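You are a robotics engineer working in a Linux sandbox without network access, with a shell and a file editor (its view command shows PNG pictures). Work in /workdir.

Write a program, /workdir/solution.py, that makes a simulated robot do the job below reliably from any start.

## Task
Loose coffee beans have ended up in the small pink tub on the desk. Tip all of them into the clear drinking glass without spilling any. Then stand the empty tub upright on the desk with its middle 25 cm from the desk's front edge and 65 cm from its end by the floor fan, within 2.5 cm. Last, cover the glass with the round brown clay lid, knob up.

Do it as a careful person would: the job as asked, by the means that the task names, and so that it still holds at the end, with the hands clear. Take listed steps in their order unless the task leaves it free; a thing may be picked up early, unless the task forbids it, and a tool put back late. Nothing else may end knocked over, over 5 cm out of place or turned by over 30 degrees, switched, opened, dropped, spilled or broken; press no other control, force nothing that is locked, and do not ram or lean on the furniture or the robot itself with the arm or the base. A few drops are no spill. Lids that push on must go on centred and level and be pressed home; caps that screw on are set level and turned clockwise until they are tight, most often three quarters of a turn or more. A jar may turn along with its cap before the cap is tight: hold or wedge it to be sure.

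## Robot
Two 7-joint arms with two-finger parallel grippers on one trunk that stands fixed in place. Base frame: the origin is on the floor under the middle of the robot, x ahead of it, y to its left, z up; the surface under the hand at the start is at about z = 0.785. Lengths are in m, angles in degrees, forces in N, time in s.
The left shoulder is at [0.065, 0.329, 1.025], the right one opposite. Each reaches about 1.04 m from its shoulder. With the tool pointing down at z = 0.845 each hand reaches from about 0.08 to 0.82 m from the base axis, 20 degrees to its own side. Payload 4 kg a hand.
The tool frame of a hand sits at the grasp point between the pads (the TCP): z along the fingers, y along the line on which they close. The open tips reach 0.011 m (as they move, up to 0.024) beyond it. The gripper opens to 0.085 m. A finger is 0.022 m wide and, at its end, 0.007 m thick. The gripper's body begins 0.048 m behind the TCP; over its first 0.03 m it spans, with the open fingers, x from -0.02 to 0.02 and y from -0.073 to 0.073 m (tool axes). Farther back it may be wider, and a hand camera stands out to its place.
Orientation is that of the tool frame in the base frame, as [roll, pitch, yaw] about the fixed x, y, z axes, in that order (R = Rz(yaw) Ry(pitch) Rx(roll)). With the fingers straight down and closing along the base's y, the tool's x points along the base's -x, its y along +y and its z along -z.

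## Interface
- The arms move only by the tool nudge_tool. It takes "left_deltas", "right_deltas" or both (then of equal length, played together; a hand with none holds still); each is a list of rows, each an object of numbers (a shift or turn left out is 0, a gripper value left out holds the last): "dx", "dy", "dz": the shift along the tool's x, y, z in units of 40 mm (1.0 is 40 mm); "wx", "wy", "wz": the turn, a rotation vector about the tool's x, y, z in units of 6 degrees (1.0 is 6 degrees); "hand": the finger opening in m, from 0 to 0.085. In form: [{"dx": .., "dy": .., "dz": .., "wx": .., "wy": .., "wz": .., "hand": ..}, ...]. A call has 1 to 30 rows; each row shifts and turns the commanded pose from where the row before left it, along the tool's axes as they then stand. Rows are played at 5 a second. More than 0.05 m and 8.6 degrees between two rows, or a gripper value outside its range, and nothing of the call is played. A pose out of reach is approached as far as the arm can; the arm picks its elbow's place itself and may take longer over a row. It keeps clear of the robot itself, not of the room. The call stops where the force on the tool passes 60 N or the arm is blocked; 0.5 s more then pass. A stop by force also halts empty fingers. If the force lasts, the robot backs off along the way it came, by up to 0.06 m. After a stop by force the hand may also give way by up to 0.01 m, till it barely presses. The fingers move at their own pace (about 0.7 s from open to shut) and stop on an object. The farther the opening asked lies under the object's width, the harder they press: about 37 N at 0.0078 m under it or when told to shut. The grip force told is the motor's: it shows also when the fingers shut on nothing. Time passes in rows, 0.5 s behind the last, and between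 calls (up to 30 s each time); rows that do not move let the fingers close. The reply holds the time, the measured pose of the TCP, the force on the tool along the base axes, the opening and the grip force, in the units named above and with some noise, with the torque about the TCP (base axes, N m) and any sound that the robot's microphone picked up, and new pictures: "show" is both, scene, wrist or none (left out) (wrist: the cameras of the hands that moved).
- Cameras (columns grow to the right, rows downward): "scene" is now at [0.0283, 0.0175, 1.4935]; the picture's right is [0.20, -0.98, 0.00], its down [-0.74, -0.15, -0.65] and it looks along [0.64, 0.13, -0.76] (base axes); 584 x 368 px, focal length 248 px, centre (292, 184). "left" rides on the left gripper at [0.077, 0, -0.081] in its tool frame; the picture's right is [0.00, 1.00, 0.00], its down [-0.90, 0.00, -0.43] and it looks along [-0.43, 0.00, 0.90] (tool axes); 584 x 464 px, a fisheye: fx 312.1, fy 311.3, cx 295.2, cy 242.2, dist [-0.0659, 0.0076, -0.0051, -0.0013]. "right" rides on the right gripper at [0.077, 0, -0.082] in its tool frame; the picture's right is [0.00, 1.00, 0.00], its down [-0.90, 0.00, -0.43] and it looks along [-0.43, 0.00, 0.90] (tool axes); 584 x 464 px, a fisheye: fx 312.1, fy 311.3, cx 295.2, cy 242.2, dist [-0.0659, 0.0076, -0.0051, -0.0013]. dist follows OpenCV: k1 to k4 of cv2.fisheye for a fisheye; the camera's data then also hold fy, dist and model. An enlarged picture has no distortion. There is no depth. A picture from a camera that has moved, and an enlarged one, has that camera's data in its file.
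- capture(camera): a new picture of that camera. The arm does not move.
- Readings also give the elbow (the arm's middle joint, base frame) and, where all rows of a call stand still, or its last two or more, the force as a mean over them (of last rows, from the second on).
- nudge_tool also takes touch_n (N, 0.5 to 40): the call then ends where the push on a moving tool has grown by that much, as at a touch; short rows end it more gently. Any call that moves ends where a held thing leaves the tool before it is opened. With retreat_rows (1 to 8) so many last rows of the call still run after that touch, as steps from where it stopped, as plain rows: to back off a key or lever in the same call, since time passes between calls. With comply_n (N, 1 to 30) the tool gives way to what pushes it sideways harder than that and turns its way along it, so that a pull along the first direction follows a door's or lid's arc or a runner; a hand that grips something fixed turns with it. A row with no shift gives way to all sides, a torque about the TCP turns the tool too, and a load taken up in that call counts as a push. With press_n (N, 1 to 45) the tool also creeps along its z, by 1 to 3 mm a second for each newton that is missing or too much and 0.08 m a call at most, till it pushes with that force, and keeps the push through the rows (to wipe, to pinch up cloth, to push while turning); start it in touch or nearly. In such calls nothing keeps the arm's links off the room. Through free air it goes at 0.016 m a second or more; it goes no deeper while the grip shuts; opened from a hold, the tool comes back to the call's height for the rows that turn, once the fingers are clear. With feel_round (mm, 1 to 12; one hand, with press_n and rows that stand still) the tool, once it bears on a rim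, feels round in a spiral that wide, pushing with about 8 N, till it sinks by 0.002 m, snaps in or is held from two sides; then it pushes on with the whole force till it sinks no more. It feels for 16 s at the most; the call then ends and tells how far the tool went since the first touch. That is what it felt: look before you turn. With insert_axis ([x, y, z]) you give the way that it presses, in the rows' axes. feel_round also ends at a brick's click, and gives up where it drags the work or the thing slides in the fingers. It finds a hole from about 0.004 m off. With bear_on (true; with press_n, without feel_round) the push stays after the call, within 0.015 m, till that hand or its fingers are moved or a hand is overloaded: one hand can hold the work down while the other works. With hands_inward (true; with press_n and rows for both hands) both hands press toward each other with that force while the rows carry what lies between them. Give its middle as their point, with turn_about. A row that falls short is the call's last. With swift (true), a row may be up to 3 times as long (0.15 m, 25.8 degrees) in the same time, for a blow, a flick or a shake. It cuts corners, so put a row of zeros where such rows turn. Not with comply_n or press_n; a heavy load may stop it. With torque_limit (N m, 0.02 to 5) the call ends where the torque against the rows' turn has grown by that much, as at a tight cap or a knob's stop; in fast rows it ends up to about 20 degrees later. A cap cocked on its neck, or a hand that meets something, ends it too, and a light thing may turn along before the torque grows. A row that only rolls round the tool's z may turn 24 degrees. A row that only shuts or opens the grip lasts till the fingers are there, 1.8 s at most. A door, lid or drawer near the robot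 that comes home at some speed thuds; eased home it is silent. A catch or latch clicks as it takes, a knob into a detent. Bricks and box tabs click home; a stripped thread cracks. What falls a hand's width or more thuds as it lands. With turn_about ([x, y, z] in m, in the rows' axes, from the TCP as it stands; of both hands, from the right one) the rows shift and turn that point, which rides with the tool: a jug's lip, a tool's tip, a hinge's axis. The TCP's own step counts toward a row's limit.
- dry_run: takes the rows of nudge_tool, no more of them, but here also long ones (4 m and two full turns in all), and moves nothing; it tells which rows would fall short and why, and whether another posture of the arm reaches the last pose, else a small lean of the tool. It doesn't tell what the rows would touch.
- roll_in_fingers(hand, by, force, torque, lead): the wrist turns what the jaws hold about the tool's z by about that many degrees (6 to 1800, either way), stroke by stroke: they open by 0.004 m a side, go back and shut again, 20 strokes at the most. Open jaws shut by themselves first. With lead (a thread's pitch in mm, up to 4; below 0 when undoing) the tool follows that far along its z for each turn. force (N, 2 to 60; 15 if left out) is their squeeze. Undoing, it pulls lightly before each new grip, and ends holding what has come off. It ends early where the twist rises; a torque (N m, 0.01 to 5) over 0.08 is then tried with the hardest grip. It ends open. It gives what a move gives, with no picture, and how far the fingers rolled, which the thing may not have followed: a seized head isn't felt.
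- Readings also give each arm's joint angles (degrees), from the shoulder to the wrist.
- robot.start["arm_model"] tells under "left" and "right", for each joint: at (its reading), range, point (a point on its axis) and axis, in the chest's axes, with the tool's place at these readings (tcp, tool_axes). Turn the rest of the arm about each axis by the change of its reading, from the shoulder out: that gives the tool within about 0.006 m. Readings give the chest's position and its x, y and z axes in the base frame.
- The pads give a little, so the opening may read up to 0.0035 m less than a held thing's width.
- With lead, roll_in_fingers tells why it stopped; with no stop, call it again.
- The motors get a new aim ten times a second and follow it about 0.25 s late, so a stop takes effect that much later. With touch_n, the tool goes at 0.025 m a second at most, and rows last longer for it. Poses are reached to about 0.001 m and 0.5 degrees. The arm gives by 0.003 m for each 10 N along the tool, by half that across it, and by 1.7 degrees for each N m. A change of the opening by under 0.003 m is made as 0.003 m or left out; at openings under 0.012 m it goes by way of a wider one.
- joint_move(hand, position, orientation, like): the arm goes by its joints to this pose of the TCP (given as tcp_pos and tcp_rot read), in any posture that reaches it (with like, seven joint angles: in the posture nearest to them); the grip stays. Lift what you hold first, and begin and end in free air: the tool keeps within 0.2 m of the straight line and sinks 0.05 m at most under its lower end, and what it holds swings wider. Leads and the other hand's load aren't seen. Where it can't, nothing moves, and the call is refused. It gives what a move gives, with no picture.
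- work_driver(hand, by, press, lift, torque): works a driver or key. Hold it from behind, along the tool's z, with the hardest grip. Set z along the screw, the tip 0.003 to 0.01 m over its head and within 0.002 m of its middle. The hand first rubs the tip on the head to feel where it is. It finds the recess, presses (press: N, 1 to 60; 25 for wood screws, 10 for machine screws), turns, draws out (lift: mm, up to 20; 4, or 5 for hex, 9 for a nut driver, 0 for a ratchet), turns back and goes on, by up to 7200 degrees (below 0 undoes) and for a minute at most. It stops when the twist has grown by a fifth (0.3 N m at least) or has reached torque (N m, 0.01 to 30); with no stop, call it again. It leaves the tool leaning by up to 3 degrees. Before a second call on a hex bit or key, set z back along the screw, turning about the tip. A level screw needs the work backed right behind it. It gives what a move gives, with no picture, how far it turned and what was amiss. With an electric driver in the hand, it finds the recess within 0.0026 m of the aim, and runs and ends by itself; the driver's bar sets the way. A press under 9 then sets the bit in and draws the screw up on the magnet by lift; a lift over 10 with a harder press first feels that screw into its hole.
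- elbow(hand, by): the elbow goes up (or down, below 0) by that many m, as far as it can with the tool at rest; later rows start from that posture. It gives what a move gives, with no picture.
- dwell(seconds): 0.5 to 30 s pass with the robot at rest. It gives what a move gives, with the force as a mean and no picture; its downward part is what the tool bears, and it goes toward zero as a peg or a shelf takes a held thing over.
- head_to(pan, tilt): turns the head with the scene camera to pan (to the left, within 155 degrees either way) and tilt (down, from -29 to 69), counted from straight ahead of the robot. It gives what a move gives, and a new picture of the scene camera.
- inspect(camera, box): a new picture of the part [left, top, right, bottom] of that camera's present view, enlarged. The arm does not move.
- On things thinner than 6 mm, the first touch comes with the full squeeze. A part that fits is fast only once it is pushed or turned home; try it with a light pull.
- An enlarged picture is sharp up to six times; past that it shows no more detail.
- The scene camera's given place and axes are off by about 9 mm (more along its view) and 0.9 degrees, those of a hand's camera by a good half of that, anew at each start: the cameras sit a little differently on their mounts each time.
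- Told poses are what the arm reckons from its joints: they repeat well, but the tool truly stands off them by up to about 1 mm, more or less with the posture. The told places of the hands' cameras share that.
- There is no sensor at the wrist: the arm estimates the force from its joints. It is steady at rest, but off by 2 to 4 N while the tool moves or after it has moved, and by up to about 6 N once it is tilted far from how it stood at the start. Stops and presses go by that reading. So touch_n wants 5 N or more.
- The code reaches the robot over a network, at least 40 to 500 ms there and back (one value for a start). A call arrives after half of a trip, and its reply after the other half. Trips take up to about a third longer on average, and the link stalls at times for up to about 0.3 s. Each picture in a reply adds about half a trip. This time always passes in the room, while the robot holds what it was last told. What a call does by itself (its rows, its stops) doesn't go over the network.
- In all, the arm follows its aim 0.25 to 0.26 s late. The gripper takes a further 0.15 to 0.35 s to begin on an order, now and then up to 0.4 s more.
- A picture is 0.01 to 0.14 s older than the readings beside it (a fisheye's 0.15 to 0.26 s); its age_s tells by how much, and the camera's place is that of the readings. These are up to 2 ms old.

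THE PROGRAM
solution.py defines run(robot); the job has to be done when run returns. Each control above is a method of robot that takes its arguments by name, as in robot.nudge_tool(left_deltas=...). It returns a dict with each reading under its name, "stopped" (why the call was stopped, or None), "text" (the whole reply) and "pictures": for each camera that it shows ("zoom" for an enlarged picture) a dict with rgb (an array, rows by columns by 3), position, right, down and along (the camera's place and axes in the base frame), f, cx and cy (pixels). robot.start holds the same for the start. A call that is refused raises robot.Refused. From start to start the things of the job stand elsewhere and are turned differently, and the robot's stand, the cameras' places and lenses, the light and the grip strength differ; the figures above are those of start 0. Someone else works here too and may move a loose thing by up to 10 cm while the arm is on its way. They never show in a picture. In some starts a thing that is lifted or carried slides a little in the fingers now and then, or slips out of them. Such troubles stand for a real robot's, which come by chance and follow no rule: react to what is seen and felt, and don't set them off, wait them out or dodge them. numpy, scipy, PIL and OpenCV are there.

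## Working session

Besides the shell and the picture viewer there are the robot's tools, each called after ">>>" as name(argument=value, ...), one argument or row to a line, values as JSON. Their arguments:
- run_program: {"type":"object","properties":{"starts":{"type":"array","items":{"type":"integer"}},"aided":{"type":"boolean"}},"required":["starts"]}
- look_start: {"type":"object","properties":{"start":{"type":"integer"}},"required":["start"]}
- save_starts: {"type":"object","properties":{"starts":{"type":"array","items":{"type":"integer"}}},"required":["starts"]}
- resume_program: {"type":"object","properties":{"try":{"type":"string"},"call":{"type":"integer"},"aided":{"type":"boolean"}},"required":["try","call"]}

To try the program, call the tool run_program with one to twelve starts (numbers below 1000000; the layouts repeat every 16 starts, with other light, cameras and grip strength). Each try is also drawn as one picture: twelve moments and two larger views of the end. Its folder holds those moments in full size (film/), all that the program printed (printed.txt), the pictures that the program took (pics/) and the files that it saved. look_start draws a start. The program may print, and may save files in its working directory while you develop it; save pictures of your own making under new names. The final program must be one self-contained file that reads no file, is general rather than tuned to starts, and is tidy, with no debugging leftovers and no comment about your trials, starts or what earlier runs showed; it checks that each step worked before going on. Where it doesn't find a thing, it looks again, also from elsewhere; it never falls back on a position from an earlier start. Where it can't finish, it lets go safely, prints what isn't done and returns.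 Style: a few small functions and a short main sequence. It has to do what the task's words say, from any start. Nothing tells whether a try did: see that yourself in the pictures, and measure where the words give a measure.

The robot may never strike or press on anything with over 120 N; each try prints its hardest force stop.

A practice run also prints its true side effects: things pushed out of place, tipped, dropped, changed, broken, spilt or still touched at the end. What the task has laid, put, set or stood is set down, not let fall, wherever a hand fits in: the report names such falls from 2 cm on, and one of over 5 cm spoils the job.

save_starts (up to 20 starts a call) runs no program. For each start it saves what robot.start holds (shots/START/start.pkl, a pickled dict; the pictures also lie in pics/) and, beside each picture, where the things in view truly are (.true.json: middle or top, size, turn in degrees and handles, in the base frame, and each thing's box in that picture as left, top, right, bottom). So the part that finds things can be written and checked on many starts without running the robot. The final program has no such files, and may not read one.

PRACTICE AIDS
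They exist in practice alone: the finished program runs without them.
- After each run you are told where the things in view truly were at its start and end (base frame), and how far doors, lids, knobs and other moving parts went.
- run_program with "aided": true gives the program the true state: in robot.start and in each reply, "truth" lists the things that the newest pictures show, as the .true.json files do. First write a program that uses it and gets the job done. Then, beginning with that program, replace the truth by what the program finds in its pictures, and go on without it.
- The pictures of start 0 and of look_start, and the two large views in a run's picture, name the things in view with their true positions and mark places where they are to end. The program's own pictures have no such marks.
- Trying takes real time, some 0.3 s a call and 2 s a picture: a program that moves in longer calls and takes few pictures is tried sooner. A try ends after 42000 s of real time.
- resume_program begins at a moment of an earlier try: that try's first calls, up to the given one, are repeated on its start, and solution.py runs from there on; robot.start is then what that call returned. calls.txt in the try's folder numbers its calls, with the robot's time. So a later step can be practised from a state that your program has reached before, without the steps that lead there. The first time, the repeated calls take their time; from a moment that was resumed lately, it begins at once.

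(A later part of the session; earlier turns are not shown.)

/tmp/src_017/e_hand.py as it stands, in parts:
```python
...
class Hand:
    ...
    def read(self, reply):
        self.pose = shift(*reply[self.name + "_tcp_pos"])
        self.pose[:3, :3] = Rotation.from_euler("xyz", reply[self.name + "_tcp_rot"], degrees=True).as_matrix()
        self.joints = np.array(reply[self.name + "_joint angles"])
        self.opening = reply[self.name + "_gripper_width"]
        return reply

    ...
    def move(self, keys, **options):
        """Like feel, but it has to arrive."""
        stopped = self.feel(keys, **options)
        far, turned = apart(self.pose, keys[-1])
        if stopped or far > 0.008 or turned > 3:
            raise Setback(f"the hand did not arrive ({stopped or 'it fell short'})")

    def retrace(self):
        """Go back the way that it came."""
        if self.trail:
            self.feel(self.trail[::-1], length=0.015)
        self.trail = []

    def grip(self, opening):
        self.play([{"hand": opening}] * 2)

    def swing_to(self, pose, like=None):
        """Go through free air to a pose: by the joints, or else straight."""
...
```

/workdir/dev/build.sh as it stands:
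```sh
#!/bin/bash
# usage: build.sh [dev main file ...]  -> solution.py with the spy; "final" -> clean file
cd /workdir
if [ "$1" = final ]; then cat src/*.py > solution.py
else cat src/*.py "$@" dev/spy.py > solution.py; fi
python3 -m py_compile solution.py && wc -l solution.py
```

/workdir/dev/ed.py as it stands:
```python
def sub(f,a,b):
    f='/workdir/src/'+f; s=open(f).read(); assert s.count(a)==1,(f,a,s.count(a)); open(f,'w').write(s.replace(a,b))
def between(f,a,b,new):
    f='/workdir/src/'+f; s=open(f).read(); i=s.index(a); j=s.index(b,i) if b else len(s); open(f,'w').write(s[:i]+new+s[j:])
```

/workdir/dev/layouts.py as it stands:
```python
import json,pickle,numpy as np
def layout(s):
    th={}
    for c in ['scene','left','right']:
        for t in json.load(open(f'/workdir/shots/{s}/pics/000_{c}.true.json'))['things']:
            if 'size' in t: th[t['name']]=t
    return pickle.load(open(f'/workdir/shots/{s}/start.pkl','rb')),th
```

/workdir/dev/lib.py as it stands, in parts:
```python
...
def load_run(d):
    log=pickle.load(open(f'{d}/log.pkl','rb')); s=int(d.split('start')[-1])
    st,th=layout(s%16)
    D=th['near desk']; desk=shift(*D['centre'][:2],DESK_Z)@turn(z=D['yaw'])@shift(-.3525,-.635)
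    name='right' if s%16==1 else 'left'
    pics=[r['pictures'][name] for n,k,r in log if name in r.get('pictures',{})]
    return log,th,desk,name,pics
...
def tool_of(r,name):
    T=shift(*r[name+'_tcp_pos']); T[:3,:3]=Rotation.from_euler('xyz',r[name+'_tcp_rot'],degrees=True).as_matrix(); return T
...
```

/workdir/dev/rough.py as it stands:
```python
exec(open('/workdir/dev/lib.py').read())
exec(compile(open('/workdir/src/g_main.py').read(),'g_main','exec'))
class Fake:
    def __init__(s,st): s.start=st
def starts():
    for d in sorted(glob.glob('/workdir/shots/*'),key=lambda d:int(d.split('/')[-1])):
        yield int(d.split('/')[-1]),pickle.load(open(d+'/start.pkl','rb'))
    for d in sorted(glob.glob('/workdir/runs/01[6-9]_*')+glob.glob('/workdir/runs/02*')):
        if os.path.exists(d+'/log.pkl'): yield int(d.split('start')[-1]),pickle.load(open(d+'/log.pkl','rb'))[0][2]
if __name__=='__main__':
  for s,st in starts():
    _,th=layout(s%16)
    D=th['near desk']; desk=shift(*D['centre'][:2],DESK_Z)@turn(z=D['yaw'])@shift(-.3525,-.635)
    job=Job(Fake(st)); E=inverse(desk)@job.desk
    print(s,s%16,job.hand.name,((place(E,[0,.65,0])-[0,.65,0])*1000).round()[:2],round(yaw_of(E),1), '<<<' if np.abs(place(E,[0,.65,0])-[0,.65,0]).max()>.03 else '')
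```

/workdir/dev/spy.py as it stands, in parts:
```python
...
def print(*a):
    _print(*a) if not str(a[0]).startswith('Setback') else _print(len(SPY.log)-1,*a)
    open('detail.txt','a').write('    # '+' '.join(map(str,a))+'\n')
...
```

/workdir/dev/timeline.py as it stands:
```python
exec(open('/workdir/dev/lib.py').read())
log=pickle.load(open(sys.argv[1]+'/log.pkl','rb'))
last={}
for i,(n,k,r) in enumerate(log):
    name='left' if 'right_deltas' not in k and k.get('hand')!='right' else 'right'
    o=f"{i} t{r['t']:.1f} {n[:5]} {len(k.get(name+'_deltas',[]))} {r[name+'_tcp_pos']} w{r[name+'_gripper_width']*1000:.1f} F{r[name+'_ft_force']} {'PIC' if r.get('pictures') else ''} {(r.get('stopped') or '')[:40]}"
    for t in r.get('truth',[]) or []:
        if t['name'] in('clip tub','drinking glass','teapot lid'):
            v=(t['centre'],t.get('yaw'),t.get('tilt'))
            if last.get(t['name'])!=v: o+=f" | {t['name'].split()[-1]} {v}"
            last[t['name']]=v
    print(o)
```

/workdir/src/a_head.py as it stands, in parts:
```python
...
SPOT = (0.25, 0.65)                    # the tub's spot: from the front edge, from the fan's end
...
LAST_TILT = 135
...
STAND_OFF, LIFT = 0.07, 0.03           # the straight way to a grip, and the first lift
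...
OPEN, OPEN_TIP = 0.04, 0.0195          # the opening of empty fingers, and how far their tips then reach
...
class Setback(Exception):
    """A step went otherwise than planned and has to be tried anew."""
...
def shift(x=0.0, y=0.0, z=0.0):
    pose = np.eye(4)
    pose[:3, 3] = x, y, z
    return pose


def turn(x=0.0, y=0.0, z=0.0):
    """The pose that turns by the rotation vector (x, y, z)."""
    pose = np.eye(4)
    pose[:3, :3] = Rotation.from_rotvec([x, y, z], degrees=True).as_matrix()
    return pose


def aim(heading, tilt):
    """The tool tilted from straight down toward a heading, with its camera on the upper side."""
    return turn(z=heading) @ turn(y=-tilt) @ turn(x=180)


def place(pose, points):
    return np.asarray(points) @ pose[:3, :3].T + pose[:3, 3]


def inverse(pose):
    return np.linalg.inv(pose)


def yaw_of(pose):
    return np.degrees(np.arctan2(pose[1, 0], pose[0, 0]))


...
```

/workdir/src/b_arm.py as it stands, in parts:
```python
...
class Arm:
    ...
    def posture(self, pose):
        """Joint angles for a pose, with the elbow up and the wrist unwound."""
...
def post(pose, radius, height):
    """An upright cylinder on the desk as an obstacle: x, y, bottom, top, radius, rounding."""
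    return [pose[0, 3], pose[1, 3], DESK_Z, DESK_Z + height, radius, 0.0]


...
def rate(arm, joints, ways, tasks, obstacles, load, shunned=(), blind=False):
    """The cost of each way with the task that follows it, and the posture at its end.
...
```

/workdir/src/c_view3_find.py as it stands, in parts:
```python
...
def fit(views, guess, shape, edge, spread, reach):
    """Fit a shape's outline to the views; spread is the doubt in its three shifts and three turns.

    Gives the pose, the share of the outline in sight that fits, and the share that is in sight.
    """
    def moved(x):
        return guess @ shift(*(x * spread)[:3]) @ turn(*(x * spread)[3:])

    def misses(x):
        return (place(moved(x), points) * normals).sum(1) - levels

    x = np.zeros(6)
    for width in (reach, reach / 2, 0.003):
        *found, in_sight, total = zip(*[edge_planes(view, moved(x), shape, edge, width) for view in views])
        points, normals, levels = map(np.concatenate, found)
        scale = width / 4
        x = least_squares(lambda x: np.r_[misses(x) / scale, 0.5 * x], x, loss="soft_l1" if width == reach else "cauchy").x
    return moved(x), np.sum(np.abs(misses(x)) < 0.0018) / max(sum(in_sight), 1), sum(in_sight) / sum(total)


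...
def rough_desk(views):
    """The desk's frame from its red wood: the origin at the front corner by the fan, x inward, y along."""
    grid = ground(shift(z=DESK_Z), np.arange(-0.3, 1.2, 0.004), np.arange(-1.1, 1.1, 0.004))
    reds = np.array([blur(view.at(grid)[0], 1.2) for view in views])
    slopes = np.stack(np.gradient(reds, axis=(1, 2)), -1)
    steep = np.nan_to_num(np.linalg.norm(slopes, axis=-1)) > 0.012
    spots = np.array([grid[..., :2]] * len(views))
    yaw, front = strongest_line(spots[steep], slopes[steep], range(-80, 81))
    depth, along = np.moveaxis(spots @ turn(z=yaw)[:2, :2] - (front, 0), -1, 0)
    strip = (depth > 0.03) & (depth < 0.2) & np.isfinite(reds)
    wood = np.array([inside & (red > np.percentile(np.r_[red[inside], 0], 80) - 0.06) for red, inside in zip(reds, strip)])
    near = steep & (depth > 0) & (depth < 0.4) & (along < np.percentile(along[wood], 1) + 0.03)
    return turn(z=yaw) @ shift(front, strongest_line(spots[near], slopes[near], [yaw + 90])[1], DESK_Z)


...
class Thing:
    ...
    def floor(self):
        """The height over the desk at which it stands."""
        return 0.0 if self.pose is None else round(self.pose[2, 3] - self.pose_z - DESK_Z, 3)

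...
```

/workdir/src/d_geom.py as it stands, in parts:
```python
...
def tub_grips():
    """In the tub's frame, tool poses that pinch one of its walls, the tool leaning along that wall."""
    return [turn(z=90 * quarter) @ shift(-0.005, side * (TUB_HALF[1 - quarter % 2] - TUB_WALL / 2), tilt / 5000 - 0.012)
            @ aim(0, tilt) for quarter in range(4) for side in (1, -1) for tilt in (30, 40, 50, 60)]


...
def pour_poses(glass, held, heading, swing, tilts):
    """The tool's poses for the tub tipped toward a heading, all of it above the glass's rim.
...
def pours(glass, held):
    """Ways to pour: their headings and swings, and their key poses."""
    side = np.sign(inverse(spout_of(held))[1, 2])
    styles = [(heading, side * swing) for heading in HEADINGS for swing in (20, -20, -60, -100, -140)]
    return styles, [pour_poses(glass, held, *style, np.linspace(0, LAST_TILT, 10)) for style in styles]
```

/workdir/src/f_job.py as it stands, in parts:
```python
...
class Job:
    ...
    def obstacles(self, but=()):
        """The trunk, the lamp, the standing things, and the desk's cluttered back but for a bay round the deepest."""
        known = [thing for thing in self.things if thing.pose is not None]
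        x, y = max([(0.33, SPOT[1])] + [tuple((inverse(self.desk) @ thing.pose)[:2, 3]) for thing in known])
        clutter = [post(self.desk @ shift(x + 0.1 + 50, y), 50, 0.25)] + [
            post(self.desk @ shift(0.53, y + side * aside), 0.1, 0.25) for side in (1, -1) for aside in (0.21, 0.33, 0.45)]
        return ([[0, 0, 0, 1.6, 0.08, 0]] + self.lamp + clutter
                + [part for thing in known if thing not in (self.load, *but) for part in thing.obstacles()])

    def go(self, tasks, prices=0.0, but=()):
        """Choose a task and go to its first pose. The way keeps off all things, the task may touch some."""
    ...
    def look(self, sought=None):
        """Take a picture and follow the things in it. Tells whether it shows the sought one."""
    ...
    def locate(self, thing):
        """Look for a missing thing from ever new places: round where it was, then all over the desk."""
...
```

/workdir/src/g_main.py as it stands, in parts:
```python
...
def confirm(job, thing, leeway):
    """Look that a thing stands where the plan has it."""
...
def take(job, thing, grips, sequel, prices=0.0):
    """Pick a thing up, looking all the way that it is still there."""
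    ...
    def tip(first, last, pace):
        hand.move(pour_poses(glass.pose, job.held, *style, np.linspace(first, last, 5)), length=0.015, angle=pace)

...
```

```bash
cd /workdir && cat > dev/slides.py <<'EOF'
exec(open('/workdir/dev/lib.py').read())
for d in sorted(sum([glob.glob('/workdir/runs/'+p+'_*') for p in sys.argv[1:]],[])):
    if not os.path.exists(d+'/log.pkl'): continue
    log,th,desk,name,_=load_run(d); last=None; o=''
    for i,(n,k,r) in enumerate(log):
        w=r[name+'_gripper_width']
        if not .001<w<.03: last=None; continue
        nm='clip tub' if w<.01 else 'teapot lid'
        t={t['name']:t for t in r.get('truth',[]) or []}.get(nm)
        if not t: continue
        c=place(inverse(tool_of(r,name)),t['centre'])*1000
        if last is not None and np.linalg.norm(c-last)>2.6: o+=f' [{i} {nm[-3:]} {(c-last).round().astype(int).tolist()} tilt {t.get("tilt")}]'
        last=c
    print(d[-11:],o)
EOF
python3 dev/slides.py 016 017 018
```

```text
016_start32 
016_start33 
016_start34 
016_start35  [24 tub [2, 0, 3] tilt 73] [32 tub [1, 0, 11] tilt 25] [34 tub [-2, 0, 5] tilt 4]
016_start36 
016_start37 
016_start38  [20 tub [-3, -3, 0] tilt 1] [22 tub [-3, 0, 0] tilt 51] [32 tub [6, -5, 8] tilt 39] [33 tub [-2, 1, 5] tilt 10] [34 tub [-12, -1, 8] tilt 5]
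016_start39 
016_start40 
016_start41  [24 tub [-4, 0, 5] tilt 5] [31 tub [3, 1, 2] tilt 92] [37 tub [4, 1, 1] tilt 39] [39 tub [-2, 0, 2] tilt 4]
016_start42 
016_start43  [20 tub [-1, -1, 3] tilt 2] [24 tub [-2, 0, 3] tilt 3] [26 tub [-2, 0, 3] tilt 2] [39 tub [1, 1, 5] tilt 4]
017_start33 
017_start34 
017_start39  [35 tub [-3, -1, 2] tilt 4] [47 tub [2, 0, 2] tilt 134] [51 tub [-4, 2, 1] tilt 1]
017_start43  [22 tub [-5, 0, 10] tilt 10] [36 tub [0, 3, 1] tilt 41] [38 tub [-2, 1, 5] tilt 5]
017_start44  [37 tub [-2, 0, 2] tilt 4] [38 tub [-5, -1, 3] tilt 3]
017_start45  [20 tub [-6, 4, 6] tilt 10] [21 tub [5, -3, -4] tilt 2] [22 tub [-5, -1, 6] tilt 6] [36 tub [1, 0, 3] tilt 43] [37 tub [-2, 0, 3] tilt 13] [41 tub [0, -1, -3] tilt 0]
017_start46 
017_start47 
017_start48  [29 tub [3, 1, 3] tilt 84]
017_start49 
017_start50  [24 tub [0, 0, 3] tilt 42] [36 tub [2, -1, 2] tilt 53] [37 tub [-6, 1, 7] tilt 16]
017_start51  [24 tub [-1, -1, 4] tilt 44] [30 tub [3, 0, 2] tilt 98]
018_start33 
018_start47 
018_start52  [24 tub [-2, 1, 3] tilt 2] [38 tub [5, 0, 1] tilt 38] [39 tub [-2, 0, 5] tilt 7]
018_start53  [26 tub [-2, 0, 4] tilt 42] [40 tub [-2, -1, 3] tilt 2]
018_start54 
018_start55 
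018_start56 
018_start57 
018_start58 
018_start59  [24 tub [0, 0, 3] tilt 3] [40 tub [-2, 0, 3] tilt 2]
018_start60  [26 tub [-2, 1, 2] tilt 43] [39 tub [-3, -1, 4] tilt 8]
018_start61 
```

```bash
cd /workdir && cat > dev/inject_a.py <<'EOF'
_kg=knob_grip
def knob_grip(heading,tilt): return _kg(heading,32)
_n=[0]; _bl=beans_left
def beans_left(job):
    import sys
    if sys._getframe(1).f_code.co_name=='tip_beans':
        _n[0]+=1
        if _n[0]<=8 and job.hand.name=='left' and yaw_of(job.desk)<20 and job.desk[1,3]>-.48: return True
    return _bl(job)
EOF
dev/build.sh dev/inject_a.py
```

```text
1165 solution.py
```

>>> run_program(
  starts=[64,65,66,69],
  aided=true,
)

```text
start 64: the program ran to its end; ended at 474 s after 184 calls; force stops 0; side effects: none; picture: runs/019_start64/film.png
truly, at the start (base frame, m): clip tub middle [0.857, 0.339, 0.812], turned 0.0 degrees; drinking glass middle [0.681, 0.377, 0.845], turned -8.0 degrees; near desk middle [0.802, 0.175, 0.392], turned 0.0 degrees; teapot lid middle [0.548, 0.182, 0.8], turned -110.0 degrees
truly, at the end (base frame, m): clip tub middle [0.701, 0.192, 0.812], turned 0.0 degrees; drinking glass middle [0.681, 0.377, 0.845], turned -8.0 degrees; near desk middle [0.802, 0.175, 0.392], turned 0.0 degrees; teapot lid middle [0.681, 0.378, 0.92], turned -65.0 degrees; study lamp shade middle [0.84, 0.248, 1.136], turned to -70.0 degrees (shut -70.0, open 10.0); ballpoint pen middle [0.785, -0.09, 0.79], turned 65.0 degrees; ballpoint pen middle [0.75, -0.23, 0.79], turned 110.0 degrees; alarm clock middle [0.98, 0.03, 0.869], turned -50.0 degrees; ballpoint pen middle [0.832, -0.22, 0.79], turned 90.0 degrees; mobile phone middle [0.9, -0.15, 0.789], turned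 20.0 degrees
truly, parts that move: study lamp shade turns from -70 (shut) to 10 (open) degrees: -70 at the start, -70 to -70 on the way, -70 at the end; clock winding key turns from 0 (shut) to 360 (open) degrees: -0 at the start, -0 to -0 on the way, -0 at the end
 14 t58 survey left spot [0.7014 0.1912]: tube[1,0,1] glasse[1,0,0] lide[0,0,0]
44 Setback: there are still beans in the tub.
68 Setback: there are still beans in the tub.
92 Setback: there are still beans in the tub.
116 Setback: there are still beans in the tub.
call 161 MOVED teapot lid [0.548, 0.182, 0.8] [0.556, 0.104, 0.8]
162 Setback: the lid is not where it was expected.
Done.

start 65: the program ran to its end; ended at 191 s after 68 calls; force stops 0; side effects: none; picture: runs/019_start65/film.png
truly, at the start (base frame, m): clip tub middle [0.605, -0.501, 0.812], turned -45.0 degrees; drinking glass middle [0.519, -0.291, 0.845], turned -177.0 degrees; near desk middle [0.621, -0.514, 0.392], turned -45.0 degrees; teapot lid middle [0.281, -0.549, 0.8], turned -2.0 degrees; study lamp shade middle [0.698, -0.489, 1.136], turned to -70.0 degrees (shut -70.0, open 10.0)
truly, at the end (base frame, m): clip tub middle [0.561, -0.432, 0.812], turned -60.0 degrees; drinking glass middle [0.519, -0.291, 0.845], turned -177.0 degrees; near desk middle [0.621, -0.514, 0.392], turned -45.0 degrees; teapot lid middle [0.52, -0.292, 0.92], turned 58.0 degrees; school atlas middle [0.824, -0.046, 0.792], turned 17.0 degrees; study lamp shade middle [0.698, -0.489, 1.136], turned to -70.0 degrees (shut -70.0, open 10.0)
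truly, parts that move: study lamp shade turns from -70 (shut) to 10 (open) degrees: -70 at the start, -70 to -70 on the way, -70 at the end; clock winding key turns from 0 (shut) to 360 (open) degrees: -0 at the start, -0 to -0 on the way, -0 at the end; study lamp switch slides from 0 (shut) to 14 (open) mm: 0 at the start, 0 to 0 on the way, 0 at the end
 14 t48 survey right spot [ 0.5619 -0.4321]: tube[4,-2,1] glasse[2,0,0] lide[2,-2,0]
Done.

start 66: the program ran to its end; ended at 210 s after 66 calls; force stops 0; side effects: none; picture: runs/019_start66/film.png
truly, at the start (base frame, m): clip tub middle [0.957, 0.196, 0.812], turned 0.0 degrees; drinking glass middle [0.659, 0.35, 0.845], turned -116.0 degrees; near desk middle [0.802, 0.125, 0.392], turned 0.0 degrees; teapot lid middle [0.524, -0.15, 0.8], turned -29.0 degrees
truly, at the end (base frame, m): clip tub middle [0.706, 0.135, 0.812], turned -15.0 degrees; drinking glass middle [0.659, 0.35, 0.845], turned -116.0 degrees; near desk middle [0.802, 0.125, 0.392], turned 0.0 degrees; teapot lid middle [0.657, 0.349, 0.92], turned 45.0 degrees; study lamp shade middle [0.84, 0.198, 1.136], turned to -70.0 degrees (shut -70.0, open 10.0); ballpoint pen middle [0.785, -0.14, 0.79], turned 65.0 degrees
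truly, parts that move: study lamp shade turns from -70 (shut) to 10 (open) degrees: -70 at the start, -70 to -70 on the way, -70 at the end; clock winding key turns from 0 (shut) to 360 (open) degrees: -0 at the start, -0 to -0 on the way, -0 at the end
 14 t61 survey left spot [0.6998 0.1406]: tube[-3,-1,1] glasse[-1,0,0] lide[-2,-1,0]
call 41 nudge_tool STOP stopped in row 1 (left hand): the held thing left the tool; the comman
41 Setback: the tub is not in the fingers as it should be.
Done.

start 69: the program ran to its end; ended at 189 s after 68 calls; force stops 0; side effects: none; picture: runs/019_start69/film.png
truly, at the start (base frame, m): clip tub middle [0.388, 0.824, 0.812], turned 45.0 degrees; drinking glass middle [0.193, 0.661, 0.845], turned -163.0 degrees; near desk middle [0.515, 0.62, 0.392], turned 45.0 degrees; teapot lid middle [0.446, 0.293, 0.8], turned 118.0 degrees; study lamp shade middle [0.489, 0.698, 1.136], turned to -70.0 degrees (shut -70.0, open 10.0)
truly, at the end (base frame, m): clip tub middle [0.431, 0.557, 0.812], turned 30.0 degrees; drinking glass middle [0.193, 0.661, 0.845], turned -163.0 degrees; near desk middle [0.515, 0.62, 0.392], turned 45.0 degrees; teapot lid middle [0.193, 0.661, 0.92], turned -137.0 degrees; study lamp shade middle [0.489, 0.698, 1.136], turned to -70.0 degrees (shut -70.0, open 10.0); ballpoint pen middle [0.69, 0.421, 0.79], turned 110.0 degrees
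truly, parts that move: study lamp shade turns from -70 (shut) to 10 (open) degrees: -70 at the start, -70 to -70 on the way, -70 at the end; study lamp switch slides from 0 (shut) to 14 (open) mm: 0 at the start, 0 to 0 on the way, 0 at the end; clock winding key turns from 0 (shut) to 360 (open) degrees: -0 at the start, -0 to -0 on the way, -0 at the end
 14 t48 survey left spot [0.4299 0.5575]: tube[-1,-3,1] glasse[-1,-1,0] lide[-2,0,0]
Done.
```

```bash
cd /workdir && sed -n 8,30p runs/019_start66/detail.txt | cut -c1-150; python3 dev/timeline.py runs/019_start66 | sed -n 38,50p | cut -c1-200; python3 dev/slides.py 019; sed -n 1,200p runs/019_start64/detail.txt | sed -n 36,75p | cut -c1-130
```

```text
 27 t104 confirm/tip_beans BEANS: tub*e[3,-1,0] tilt 45/45 w3 glasse[2,0,0]
 29 t111 confirm/tip_beans BEANS: tub*e[2,-1,1] tilt 70/70 w3 glasse[2,-1,0]
 31 t116 tip_beans BEANS: tub*e[1,-1,2] tilt 86/85 w3
 33 t122 tip_beans BEANS: tub*e[1,-1,2] tilt 99/100 w3
 35 t127 tip_beans BEANS: tub*e[1,-1,2] tilt 115/115 w3
 37 t132 tip_beans: tub*e[0,-2,1] tilt 135/135 w3
    # call 41 nudge_tool STOP stopped in row 1 (left hand): the held thing left the tool; the comman
    # Setback: the tub is not in the fingers as it should be.
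 45 t160 locate/stand_tub: tube[-2,-1,1]
 47 t170 confirm/take: lide[1,1,0]
 49 t173 confirm/take: lide[1,1,0]
 51 t178 confirm/take: lide[1,1,0]
 54 t183 take: lid*e[1,1,0] tilt 0/0 w19
 56 t190 confirm/cover_glass: glasse[-1,-1,0] lid*e[-1,-1,0] tilt 1/2 w19
 58 t193 set_down: lid*e[0,0,1] tilt 0/2 w19
 61 t200 set_down: lid*e[-1,0,1] tilt 0/2 w19
 64 t205 confirm/set_down: lide[-2,0,0]
 66 t210 locate/stand_tub: tube[-3,-1,1]
    # Done.
37 t132.3 nudge 1 [0.5917, 0.3318, 0.9792] w2.8 F[4.3, -0.2, 4.1] PIC  | tub ([0.632, 0.361, 0.977], -49.0, 135)
38 t139.5 nudge 30 [0.7194, 0.4288, 1.033] w2.8 F[2.0, -0.9, 1.3]   | tub ([0.696, 0.431, 0.99], -71.0, 39)
39 t143.7 nudge 16 [0.616, 0.5593, 0.9777] w2.8 F[2.4, 0.3, 2.3]   | tub ([0.605, 0.518, 0.948], -30.0, 5)
40 t151.0 nudge 29 [0.7046, 0.1801, 0.8697] w0.0 F[1.4, -0.6, 3.3]   | tub ([0.706, 0.135, 0.813], -15.0, 0)
41 t151.9 nudge 1 [0.7045, 0.1803, 0.8701] w0.0 F[1.6, -0.5, 3.2] PIC stopped in row 1 (left hand): the held t | tub ([0.706, 0.135, 0.812], -15.0, 0)
42 t153.7 nudge 3 [0.6708, 0.1889, 0.8899] w0.0 F[2.4, -1.6, 2.4]  
43 t155.6 nudge 2 [0.6712, 0.189, 0.8899] w39.9 F[2.5, -1.8, 2.3]  
44 t158.7 nudge 9 [0.5289, 0.1542, 1.0608] w39.9 F[1.4, 0.0, 1.8]  
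45 t159.8 nudge 1 [0.5296, 0.1539, 1.0602] w39.9 F[1.4, 0.2, 1.6] PIC 
46 t169.2 nudge 14 [0.4815, -0.1278, 0.8881] w39.9 F[1.0, 0.0, 0.9]  
47 t170.3 nudge 1 [0.4816, -0.1271, 0.8883] w39.9 F[1.0, 0.0, 0.8] PIC 
48 t172.2 nudge 4 [0.4981, -0.1341, 0.862] w39.9 F[0.9, -1.4, 1.1]  
49 t173.4 nudge 1 [0.4983, -0.1338, 0.8629] w39.9 F[0.8, -1.5, 1.2] PIC 
019_start64 
019_start65  [22 tub [-2, 0, 4] tilt 3] [24 tub [0, 0, 3] tilt 1] [39 tub [-1, 0, 4] tilt 3] [40 tub [-3, 1, 4] tilt 3]
019_start66  [38 tub [6, 0, 3] tilt 39] [39 tub [-4, 0, 3] tilt 5]
019_start69 
101 t278 confirm/tip_beans: tub*e[0,0,-1] tilt 70/70 w3 glasse[1,0,0]
103 t283 tip_beans: tub*e[0,0,-1] tilt 85/86 w3
105 t287 tip_beans: tub*e[0,0,-1] tilt 100/100 w3
107 t292 tip_beans: tub*e[1,-1,0] tilt 115/115 w3
109 t297 tip_beans: tub*e[0,-1,0] tilt 135/135 w3
116 t308 tip_beans: tub*e[1,-1,0] tilt 135/135 w3
    # Setback: there are still beans in the tub.
121 t329 set_down: tub*e[0,-1,0] tilt 1/0 w3
124 t335 set_down: tub*e[0,-1,1] tilt 0/0 w3
127 t340 confirm/set_down: tube[1,0,1]
129 t348 confirm/take: tube[1,0,1]
131 t350 confirm/take: tube[1,0,1]
133 t354 confirm/take: tube[1,-1,1]
136 t358 take: tub*e[0,0,1] tilt 0/0 w3
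138 t366 confirm/tip_beans: tub*e[0,-1,1] tilt 0/0 w3 glasse[0,0,0]
140 t372 confirm/tip_beans: tub*e[0,-2,0] tilt 44/45 w3 glasse[0,-1,0]
142 t378 confirm/tip_beans: tub*e[0,-1,1] tilt 71/70 w3 glasse[0,-1,0]
144 t383 tip_beans: tub*e[0,-1,0] tilt 85/85 w3
146 t387 tip_beans: tub*e[0,-2,0] tilt 100/100 w3
148 t392 tip_beans: tub*e[0,-2,0] tilt 116/115 w3
150 t397 tip_beans: tub*e[-1,-2,0] tilt 135/134 w3
154 t414 set_down: tub*e[1,0,1] tilt 0/1 w3
157 t420 set_down: tub*e[0,0,0] tilt 0/0 w3
160 t424 confirm/set_down: tube[1,0,1]
    # call 161 MOVED teapot lid [0.548, 0.182, 0.8] [0.556, 0.104, 0.8]
162 t432 confirm/take: lide[1,-1,0]
    # Setback: the lid is not where it was expected.
165 t442 confirm/take: lide[1,0,0]
167 t444 confirm/take: lide[1,0,0]
169 t448 confirm/take: lide[0,0,0]
172 t452 take: lid*e[1,0,1] tilt 0/0 w19
174 t457 confirm/cover_glass: glasse[0,0,0] lid*e[0,0,1] tilt 0/0 w19
176 t459 set_down: lid*e[0,0,2] tilt 0/1 w19
179 t465 set_down: lid*e[0,0,2] tilt 0/0 w19
182 t469 confirm/set_down: lide[0,0,0]
184 t474 locate/stand_tub: tube[0,0,1]
    # Done.
```

View /workdir/runs/019_start66/film.png

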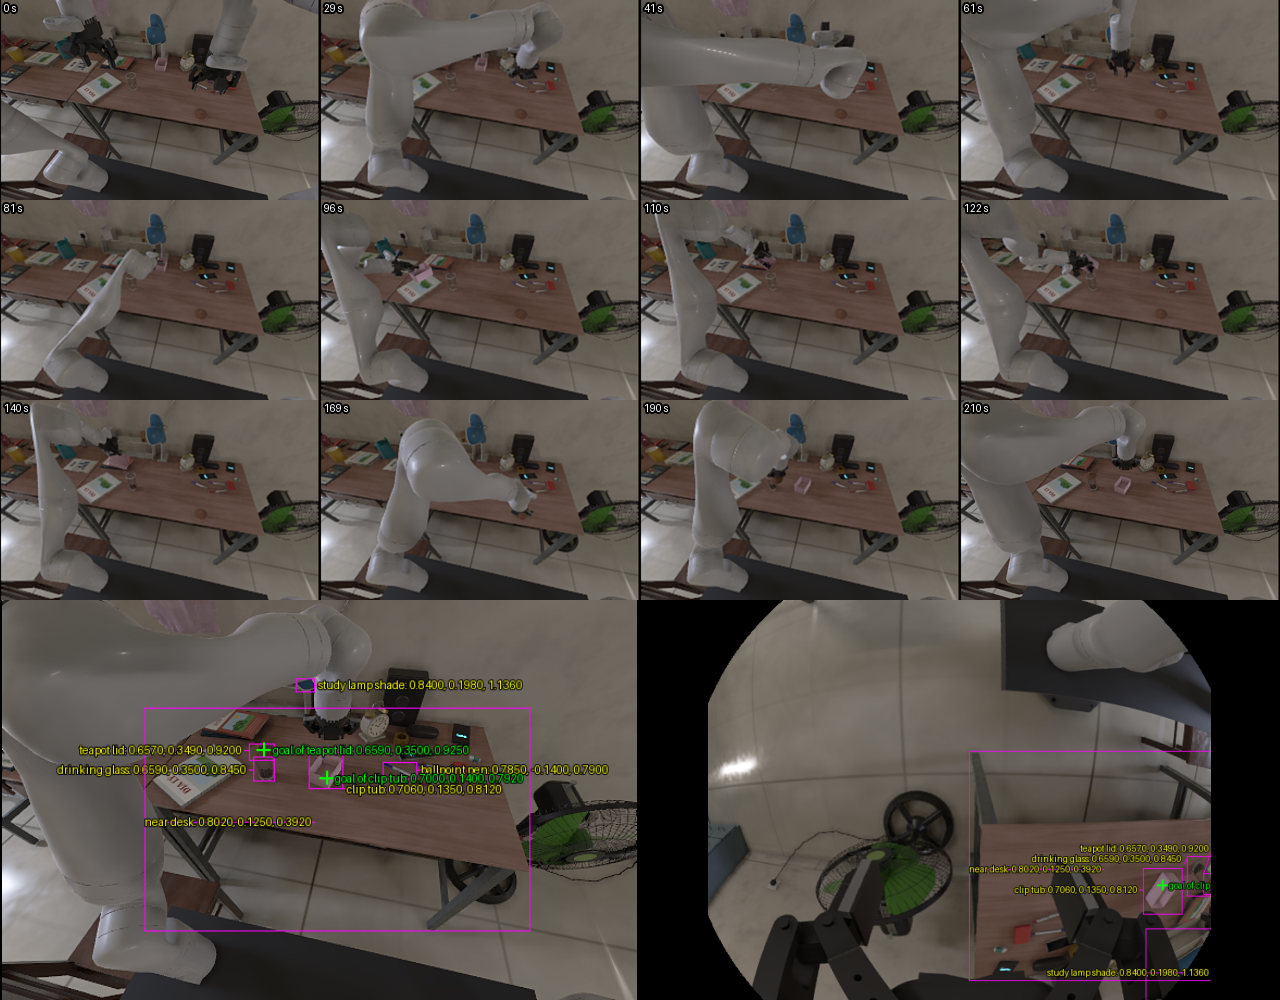

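```bash
cd /workdir && awk 'length>120 {print FILENAME": "FNR": "length}' src/*.py; python3 -m pyflakes --version 2>&1 | head -1; dev/build.sh final; python3 - <<'EOF'
import ast,re
s=open('/workdir/solution.py').read(); t=ast.parse(s)
names=[n.name for n in ast.walk(t) if isinstance(n,(ast.FunctionDef,ast.ClassDef))]+re.findall(r'\b[A-Z][A-Z_]{2,}\b',s)
for n in sorted(set(names)):
    if len(re.findall(r'\b'+n+r'\b',s))<2: print('unused',n)
print(sorted([(n.end_lineno-n.lineno+1,n.name) for n in ast.walk(t) if isinstance(n,ast.FunctionDef)])[::-1][:12])
EOF
cat src/g_main.py
```

```text
src/c_view3_find.py: 91: 123
src/c_view3_find.py: 118: 123
src/f_job.py: 24: 123
src/g_main.py: 16: 122
src/g_main.py: 74: 124
python3.13: No module named pyflakes
1087 solution.py
unused BORDER_CONSTANT
unused INTER_LINEAR
unused TM_CCOEFF_NORMED
[(34, 'rate'), (31, 'tip_beans'), (26, 'survey'), (23, 'matched_rays'), (22, 'edge_planes'), (18, 'plan'), (18, 'fit'), (18, 'cover_glass'), (18, 'calibrate'), (17, 'follow_load'), (16, 'take'), (16, 'set_down')]
# ---------------------------------------------------------------- taking and setting down

def confirm(job, thing, leeway):
    """Look that a thing stands where the plan has it."""
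    planned = thing.pose
    thing.missing = not job.look(thing)
    far, turned = apart(planned, thing.pose)
    if thing.missing or far > leeway or turned > 8:
        raise Setback(f"the {thing.name} is not where it was expected")


def choose_grip(job, thing, grips, sequel, prices):
    """Go to stand off the grip that is handiest, also for the tasks that sequel gives for it."""
    hand, but = job.hand, (thing, job.glass) if thing.floor() else (thing,)
    tasks = [[pose @ shift(z=-STAND_OFF), pose, shift(z=LIFT) @ pose] for pose in thing.pose @ np.array(grips)]
    costs, postures = rate(hand.arm, hand.joints, [[hand.pose]] * len(tasks), tasks, job.obstacles(but), None, blind=True)
    obstacles = job.obstacles((thing, job.glass) if thing is job.lid else but)
    later, budget = np.full(len(grips), 1000.0), 1200
    for i in np.argsort(costs)[:np.isfinite(costs).sum()]:
        ways = sequel(inverse(grips[i]))
        budget -= len(ways)
        if budget >= 0:
            rates = rate(hand.arm, postures[i], [tasks[i][-1:]] * len(ways), ways, obstacles,
                         place(inverse(grips[i]), thing.body), blind=True)[0]
            later[i] = np.minimum(np.sort(rates)[:3], min(rates.min() + 15, later[i])).mean()
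    return grips[job.go(tasks, prices + later, but)]


def take(job, thing, grips, sequel, prices=0.0):
    """Pick a thing up, looking all the way that it is still there."""
    hand, grip = job.hand, choose_grip(job, thing, grips, sequel, prices)
    confirm(job, thing, 0.015)
    hand.move([thing.pose @ grip @ shift(z=-0.04)], length=0.01)
    confirm(job, thing, 0.008)
    hand.move([thing.pose @ grip], length=0.004, touch_n=10)
    confirm(job, thing, 0.005)
    hand.grip(0.0)
    if not thing.width / 2 < hand.opening < thing.width + 0.004:
        hand.grip(OPEN)
        raise Setback(f"the fingers missed the {thing.name}")
    job.load, job.held, hand.trail = thing, inverse(grip), []
    hand.move([shift(z=LIFT) @ hand.pose], length=0.008)
    hand.trail = []
    job.look()


def bring(job, sites, prices, but=()):
    """Carry the load toward the cheapest of these sites. Gives the pose in which it is to stand there."""
    poses, tasks = landings(job.load, job.held, sites)
    return poses[job.go(tasks, np.repeat(prices, len(HEADINGS)), but)]


def set_down(job, pose, base=None):
    """Lower the load to its place till it touches, look that all is as planned, let go and draw back."""
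    hand, thing, under = job.hand, job.load, base and base.pose
    job.look()
    goal = pose @ inverse(job.held)
    hand.move([shift(z=0.012) @ goal], length=0.008)
    if not hand.feel([shift(z=-0.012) @ goal], length=0.001, touch_n=5):
        raise Setback(f"the {thing.name} found nothing to stand on")
    job.look(base)
    far, turned = apart(hand.pose @ job.held, pose)
    if far > 0.009 or turned > 10 or base and apart(base.pose, under)[0] > 0.009:
        raise Setback(f"the {thing.name} did not come down on its place")
    hand.grip(OPEN)
    job.load, thing.pose, hand.trail = None, pose, [hand.pose @ shift(z=-STAND_OFF)]
    hand.retrace()
    confirm(job, thing, 0.008)


def put_aside(job):
    """Stand the load on the desk: near the tub's spot, or else where it came from."""
    if job.load:
        sites = [job.desk @ shift(SPOT[0] - front, SPOT[1] + aside) for front in (0.03, 0.14) for aside in (-0.13, 0, 0.13)]
        set_down(job, bring(job, [*sites, shift(*job.load.pose[:2, 3], DESK_Z)], [0] * len(sites) + [50]))


def recover(job):
    """Back out of a step that went wrong, minding that the load may have slipped out."""
    hand, thing = job.hand, job.load
    if thing and not job.holds():
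        left = hand.pose @ job.held
        floor = GLASS_HEIGHT * (thing is job.lid and left[2, 3] > DESK_Z + GLASS_HEIGHT)
        thing.pose = shift(*left[:2, 3], DESK_Z + floor + thing.pose_z) @ turn(z=yaw_of(left))
        thing.missing, job.load, hand.trail = True, None, [hand.pose @ shift(z=-0.04)]
    hand.retrace()
    if not job.load:
        hand.grip(OPEN)


# ---------------------------------------------------------------- the steps of the job

def survey(job):
    """Look over the desk: calibrate the camera and find the desk's edges, the lamp and the things."""
    hand, side = job.hand, np.sign(job.hand.arm.shoulder[1])
    job.idle.swing_to(shift(0.25, -0.55 * side, 1.2) @ aim(180, 0), job.idle.joints)
    hand.grip(OPEN)
    desk = job.desk @ shift(*job.random.uniform(-0.015, 0.015, 3))
    right, left = (desk @ shift(0.09, y, 0.31) @ aim(0, 30) for y in (0.44, 0.8))
    ahead = desk @ shift(0.08, 0.65 - 0.1 * side, 0.43) @ aim(14 * side, 70)
    front = desk @ shift(0.06, 0.62, 0.31) @ aim(0, 5)
    raw = []
    for pose in (right @ turn(z=-30), right @ turn(z=30), ahead, left @ turn(z=30), left @ turn(z=-30), front):
        hand.swing_to(pose)
        raw.append(hand.look())
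    job.mount = calibrate(raw, job.desk)
    bare = ground(job.desk, np.arange(0.02, 0.3, 0.01), np.arange(0.1, 0.9, 0.01))
    job.wood = np.nanmedian([view.corrected(job.mount).at(bare)[:2] for view in raw], (0, 2, 3))
    views = [view.corrected(job.mount, job.wood) for view in raw]
    job.desk, fits, _ = fit(views, rough_desk(views), desk_shape, wood_edge, [0.05, 0.05, 0, 0, 0, 3], 0.02)
    if fits < 0.45 or apart(job.desk @ shift(*SPOT), desk @ shift(*SPOT))[0] > 0.065:
        raise Setback("the desk's edges are not where they seemed to be")
    job.lamp = find_lamp(views[2], job.desk)
    for thing in job.things:
        thing.pose = max((thing.find(view, job.desk) for view in views), key=lambda found: found[1])[0]
        thing.missing = thing.pose is None
    for thing in job.things:
        job.locate(thing)


def beans_left(job):
    """Whether the last picture shows a dark bean in the held tub."""
    opening = job.view.cover(place(job.hand.pose @ job.held, tub_ring(0.0, 0.01)[0] * 0.95))
    light = np.where(opening, job.view.colour[..., 2], np.nan)
    dark = (light < np.nanpercentile(light, 75) - 1.1).astype(np.uint8)
    return cv2.erode(dark, np.ones((5, 5), np.uint8)).any()


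def tip_beans(job):
    """Tip the tub over the glass, stage by stage, till it is empty."""
    hand, tub, glass = job.hand, job.tub, job.glass
    job.locate(glass)
    if not job.load:
        job.locate(tub)
        take(job, tub, tub_grips(), lambda held: pours(glass.pose, held)[1])
    styles, tasks = pours(glass.pose, job.held)
    style = styles[job.go(tasks)]
    confirm(job, glass, 0.015)

    def tip(first, last, pace):
        hand.move(pour_poses(glass.pose, job.held, *style, np.linspace(first, last, 5)), length=0.015, angle=pace)

    for first, last, pace in ((0, 45, 4.0), (45, 70, 2.0)):
        tip(first, last, pace)
        confirm(job, glass, 0.012)
    for first, last in ((70, 85), (85, 100), (100, 115), (115, LAST_TILT)):
        under = glass.pose
        tip(first, last, 1.5)
        job.look()
        if glass.pose is not under:
            raise Setback("the glass has been moved")
    if beans_left(job):
        for _ in range(3):
            tip(LAST_TILT, 115, 8.0)
            tip(115, LAST_TILT, 8.0)
        job.look()
        if beans_left(job):
            raise Setback("there are still beans in the tub")
    hand.retrace()


def stand_tub(job):
    """Stand the tub on its spot, unless it is seen standing there."""
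    tub, spot = job.tub, job.desk @ shift(*SPOT)
    if not job.load:
        tub.missing = True
        job.locate(tub)
        if apart(tub.pose, spot @ shift(z=TUB_HEIGHT))[0] < 0.018:
            return
        take(job, tub, tub_grips(), lambda held: landings(tub, held, [spot])[1])
    sites = [spot] + [spot @ shift(x, y) for x, y, _ in circle(0.013, 0, 4)]
    set_down(job, bring(job, sites, [0, 30, 30, 30, 30]))


def cover_glass(job):
    """Lay the lid on the glass, unless it is seen lying there."""
    glass, lid = job.glass, job.lid
    job.locate(glass)
    if not job.load:
        job.locate(lid)
        mouth = glass.pose @ shift(z=GLASS_HEIGHT)
        if apart(lid.pose, mouth @ shift(z=KNOB_Z))[0] < 0.008:
            return
        grips = [(heading, tilt) for heading in HEADINGS for tilt in (12, 22, 32)]
        take(job, lid, [knob_grip(*grip) for grip in grips], lambda held: landings(lid, held, [mouth])[1],
             np.array([tilt / 5 for _, tilt in grips]))
    planned = glass.pose
    pose = bring(job, [planned @ shift(z=GLASS_HEIGHT)], [0], but=[glass])
    confirm(job, glass, 0.015)
    pose = glass.pose @ inverse(planned) @ pose
    job.hand.move([shift(z=0.025) @ pose @ inverse(job.held)])
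    set_down(job, pose, base=glass)


def attempt(job, step):
    """Do a step, anew after each setback and with a new grip after several. Tells whether it got done."""
    for failures in range(10):
        try:
            if failures:
                recover(job)
            if failures in (4, 7):
                put_aside(job)
            step(job)
            return True
        except (Setback, job.hand.robot.Refused) as setback:
            print(f"Setback: {setback}.")
    return False


def let_go(job):
    """Free the hand: put the load aside, or else lower it till it stands."""
    attempt(job, recover)
    if not attempt(job, put_aside) and job.load:
        job.hand.feel([shift(z=DESK_Z - job.hand.pose[2, 3]) @ job.hand.pose], length=0.004, touch_n=5)
        job.hand.grip(OPEN)
        job.hand.feel([job.hand.pose @ shift(z=-STAND_OFF)])


def run(robot):
    job = Job(robot)
    to_do = [(survey, "find the things"), (tip_beans, "tip the beans into the glass"),
             (stand_tub, "stand the tub on its spot"), (cover_glass, "cover the glass"),
             (stand_tub, "see that the tub still stands on its spot")]
    while to_do and attempt(job, to_do[0][0]):
        to_do.pop(0)
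    if to_do:
        let_go(job)
    print("Not done: " + "; ".join(words for _, words in to_do) + "." if to_do else "Done.")
```

```bash
cd /workdir && cp -r src /tmp/src_019 && python3 - <<'EOF'
exec(open('/workdir/dev/ed.py').read())
between('g_main.py','def choose_grip(','def take(','''def sequel_cost(job, thing, grip, posture, ways):
    """What the best few of these ways would cost after lifting a thing with this grip, in this posture."""
    lifted, load = shift(z=LIFT) @ thing.pose @ grip, place(inverse(grip), thing.body)
    obstacles = job.obstacles((thing, job.glass) if thing is job.lid else (thing,))
    costs = np.sort(rate(job.hand.arm, posture, [[lifted]] * len(ways), ways, obstacles, load, blind=True)[0])
    return np.minimum(costs[:3], min(costs[0] + 15, DEAR)).mean()


def choose_grip(job, thing, grips, sequel, prices):
    """Go to stand off the handiest grip. Sequel tells, for a way of holding, the ways to do what comes next."""
    hand, but = job.hand, (thing, job.glass) if thing.floor() else (thing,)
    tasks = [[pose @ shift(z=-STAND_OFF), pose, shift(z=LIFT) @ pose] for pose in thing.pose @ np.array(grips)]
    straight = [[hand.pose]] * len(tasks)
    costs, postures = rate(hand.arm, hand.joints, straight, tasks, job.obstacles(but), None, blind=True)
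    later, ways_rated = np.full(len(grips), DEAR), 0
    for i in np.argsort(costs)[:np.isfinite(costs).sum()]:
        if ways_rated < 1200:
            ways = sequel(inverse(grips[i]))
            later[i] = sequel_cost(job, thing, grips[i], postures[i], ways)
            ways_rated += len(ways)
    return grips[job.go(tasks, prices + later, but)]


''')
sub('a_head.py','CELL = ','DEAR = 1000.0                          # the price of a grip that may lead nowhere\nCELL = ')
sub('g_main.py','''        sites = [job.desk @ shift(SPOT[0] - front, SPOT[1] + aside) for front in (0.03, 0.14) for aside in (-0.13, 0, 0.13)]
''','''        sites = [job.desk @ shift(*SPOT) @ shift(x, y) for x in (-0.03, -0.14) for y in (-0.13, 0, 0.13)]
''')
between('g_main.py','def survey(job):','    job.mount = calibrate','''def look_over(hand, desk):
    """Views from over the desk's front. The third one looks ahead, at the lamp."""
    side = np.sign(hand.arm.shoulder[1])
    right, left = (desk @ shift(0.09, y, 0.31) @ aim(0, 30) for y in (0.44, 0.8))
    ahead = desk @ shift(0.08, 0.65 - 0.1 * side, 0.43) @ aim(14 * side, 70)
    front = desk @ shift(0.06, 0.62, 0.31) @ aim(0, 5)
    views = []
    for pose in (right @ turn(z=-30), right @ turn(z=30), ahead, left @ turn(z=30), left @ turn(z=-30), front):
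        hand.swing_to(pose)
        views.append(hand.look())
    return views


def survey(job):
    """Park the idle hand, calibrate the other's camera, and find the desk's edges, the lamp and the things."""
    job.idle.swing_to(shift(0.25, 0.55 * np.sign(job.idle.arm.shoulder[1]), 1.2) @ aim(180, 0), job.idle.joints)
    job.hand.grip(OPEN)
    desk = job.desk @ shift(*job.random.uniform(-0.015, 0.015, 3))
    raw = look_over(job.hand, desk)
''')
between('g_main.py','def tip_beans(job):','def stand_tub','''def tip(job, style, first, last, pace):
    """Tip the held tub from one tilt to another, by pace degrees a row."""
    job.hand.move(pour_poses(job.glass.pose, job.held, *style, np.linspace(first, last, 5)), length=0.015, angle=pace)


def pour(job, style):
    """Tip the tub stage by stage, with a look at glass and tub after each, and shake out what stays."""
    for first, last, pace in ((0, 45, 4.0), (45, 70, 2.0)):
        tip(job, style, first, last, pace)
        confirm(job, job.glass, 0.012)
    for first, last in ((70, 85), (85, 100), (100, 115), (115, LAST_TILT)):
        under = job.glass.pose
        tip(job, style, first, last, 1.5)
        job.look()
        if job.glass.pose is not under:
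            raise Setback("the glass has been moved")
    if beans_left(job):
        for first, last in ((LAST_TILT, 115), (115, LAST_TILT)) * 3:
            tip(job, style, first, last, 8.0)
        job.look()
        if beans_left(job):
            raise Setback("there are still beans in the tub")


def tip_beans(job):
    """Take the tub, empty it into the glass and turn it upright again."""
    tub, glass = job.tub, job.glass
    job.locate(glass)
    if not job.load:
        job.locate(tub)
        take(job, tub, tub_grips(), lambda held: pours(glass.pose, held)[1])
    styles, tasks = pours(glass.pose, job.held)
    style = styles[job.go(tasks)]
    confirm(job, glass, 0.015)
    pour(job, style)
    job.hand.retrace()


''')
sub('f_job.py','''        clutter = [post(self.desk @ shift(x + 0.1 + 50, y), 50, 0.25)] + [
            post(self.desk @ shift(0.53, y + side * aside), 0.1, 0.25) for side in (1, -1) for aside in (0.21, 0.33, 0.45)]
        return ([[0, 0, 0, 1.6, 0.08, 0]] + self.lamp + clutter
''','''        behind = post(self.desk @ shift(x + 0.1 + 50, y), 50, CLUTTER)
        beside = [post(self.desk @ shift(0.53, y + side * aside), 0.1, CLUTTER)
                  for side in (1, -1) for aside in (0.21, 0.33, 0.45)]
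        return ([TRUNK, behind] + beside + self.lamp
''')
sub('a_head.py','''DEAR = ''','''CLUTTER = 0.25                         # how high things may stand at its back
TRUNK = [0, 0, 0, 1.6, 0.08, 0]        # the robot's trunk as an obstacle
DEAR = ''')
sub('c_view3_find.py','''        scale = width / 4
        x = least_squares(lambda x: np.r_[misses(x) / scale, 0.5 * x], x, loss="soft_l1" if width == reach else "cauchy").x
''','''        loss = "soft_l1" if width == reach else "cauchy"
        x = least_squares(lambda x: np.r_[4 * misses(x) / width, 0.5 * x], x, loss=loss).x
''')
sub('c_view3_find.py','''    wood = np.array([inside & (red > np.percentile(np.r_[red[inside], 0], 80) - 0.06) for red, inside in zip(reds, strip)])
    near = steep & (depth > 0) & (depth < 0.4) & (along < np.percentile(along[wood], 1) + 0.03)
''','''    levels = np.array([np.percentile(np.r_[red[inside], 0], 80) for red, inside in zip(reds, strip)])
    wood = strip & (reds > levels[:, None, None] - 0.06)
    near = steep & (depth > 0) & (depth < 0.4) & (along < np.percentile(along[wood], 1) + 0.03)
''')
EOF
awk 'length>120 {print FILENAME": "FNR": "length}' src/*.py
export OMP_NUM_THREADS=1 OPENBLAS_NUM_THREADS=1; (python3 dev/sim.py 0 7 > /tmp/sim0.txt 2>&1 &  python3 dev/rough.py > /tmp/sim1.txt 2>&1; wait); cat /tmp/sim0.txt; grep -c . /tmp/sim1.txt; grep -E "<<<|rror" /tmp/sim1.txt
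cat > dev/inject_b.py <<'EOF'
_pour=pour
def pour(job,style):
    tip(job,style,0,30,4.0)
    raise Setback("injected")
_pa=put_aside; _k=[0]
def put_aside(job):
    if job.hand.name=='right': raise Setback("injected, no way aside")
    _pa(job)
EOF
dev/build.sh dev/inject_b.py
```

```text
 0 ok  rows 280 spare 20 elbow 1.21 atlas 80 lampbase 112 books 128 12s    
 1 ok  rows 327 spare 18 elbow 1.21 pen 75 phone 104 clock 111 14s    
 2 ok  rows 394 spare 6 elbow 1.18 lampbase 13 organiser 61 atlas 104 10s    
 3 ok  rows 314 spare 20 elbow 1.14 books 46 atlas 55 lampbase 156 11s    
 4 ok  rows 308 spare 9 elbow 1.16 lampbase 44 books 48 organiser 55 13s    
 5 ok  rows 307 spare 14 elbow 1.07 atlas 49 books 53 lampbase 126 15s    
 6 ok  rows 349 spare 18 elbow 1.23 clock 69 atlas 84 pen 131 15s    
 7 ok  rows 353 spare 19 elbow 1.18 lampbase 47 clock 54 organiser 127 10s    
 8 ok  rows 378 spare 28 elbow 1.16 atlas 68 books 104 pen 111 13s    
 9 ok  rows 349 spare 20 elbow 1.12 atlas 76 pen 113 clock 122 10s    
10 ok  rows 352 spare 16 elbow 1.22 lampbase 60 organiser 100 clock 102 10s    
11 ok  rows 380 spare 33 elbow 1.11 books 16 atlas 54 organiser 96 15s    
12 ok  rows 359 spare 20 elbow 1.21 lampbase 92 clock 104 pen 120 12s    
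13 ok  rows 359 spare 22 elbow 1.11 books 25 organiser 34 atlas 62 14s    
14 ok  rows 312 spare 21 elbow 1.07 atlas 59 clock 87 pen 122 12s    
15 ok  rows 360 spare 24 elbow 1.15 books 25 atlas 55 organiser 126 16s    
56
1186 solution.py
```

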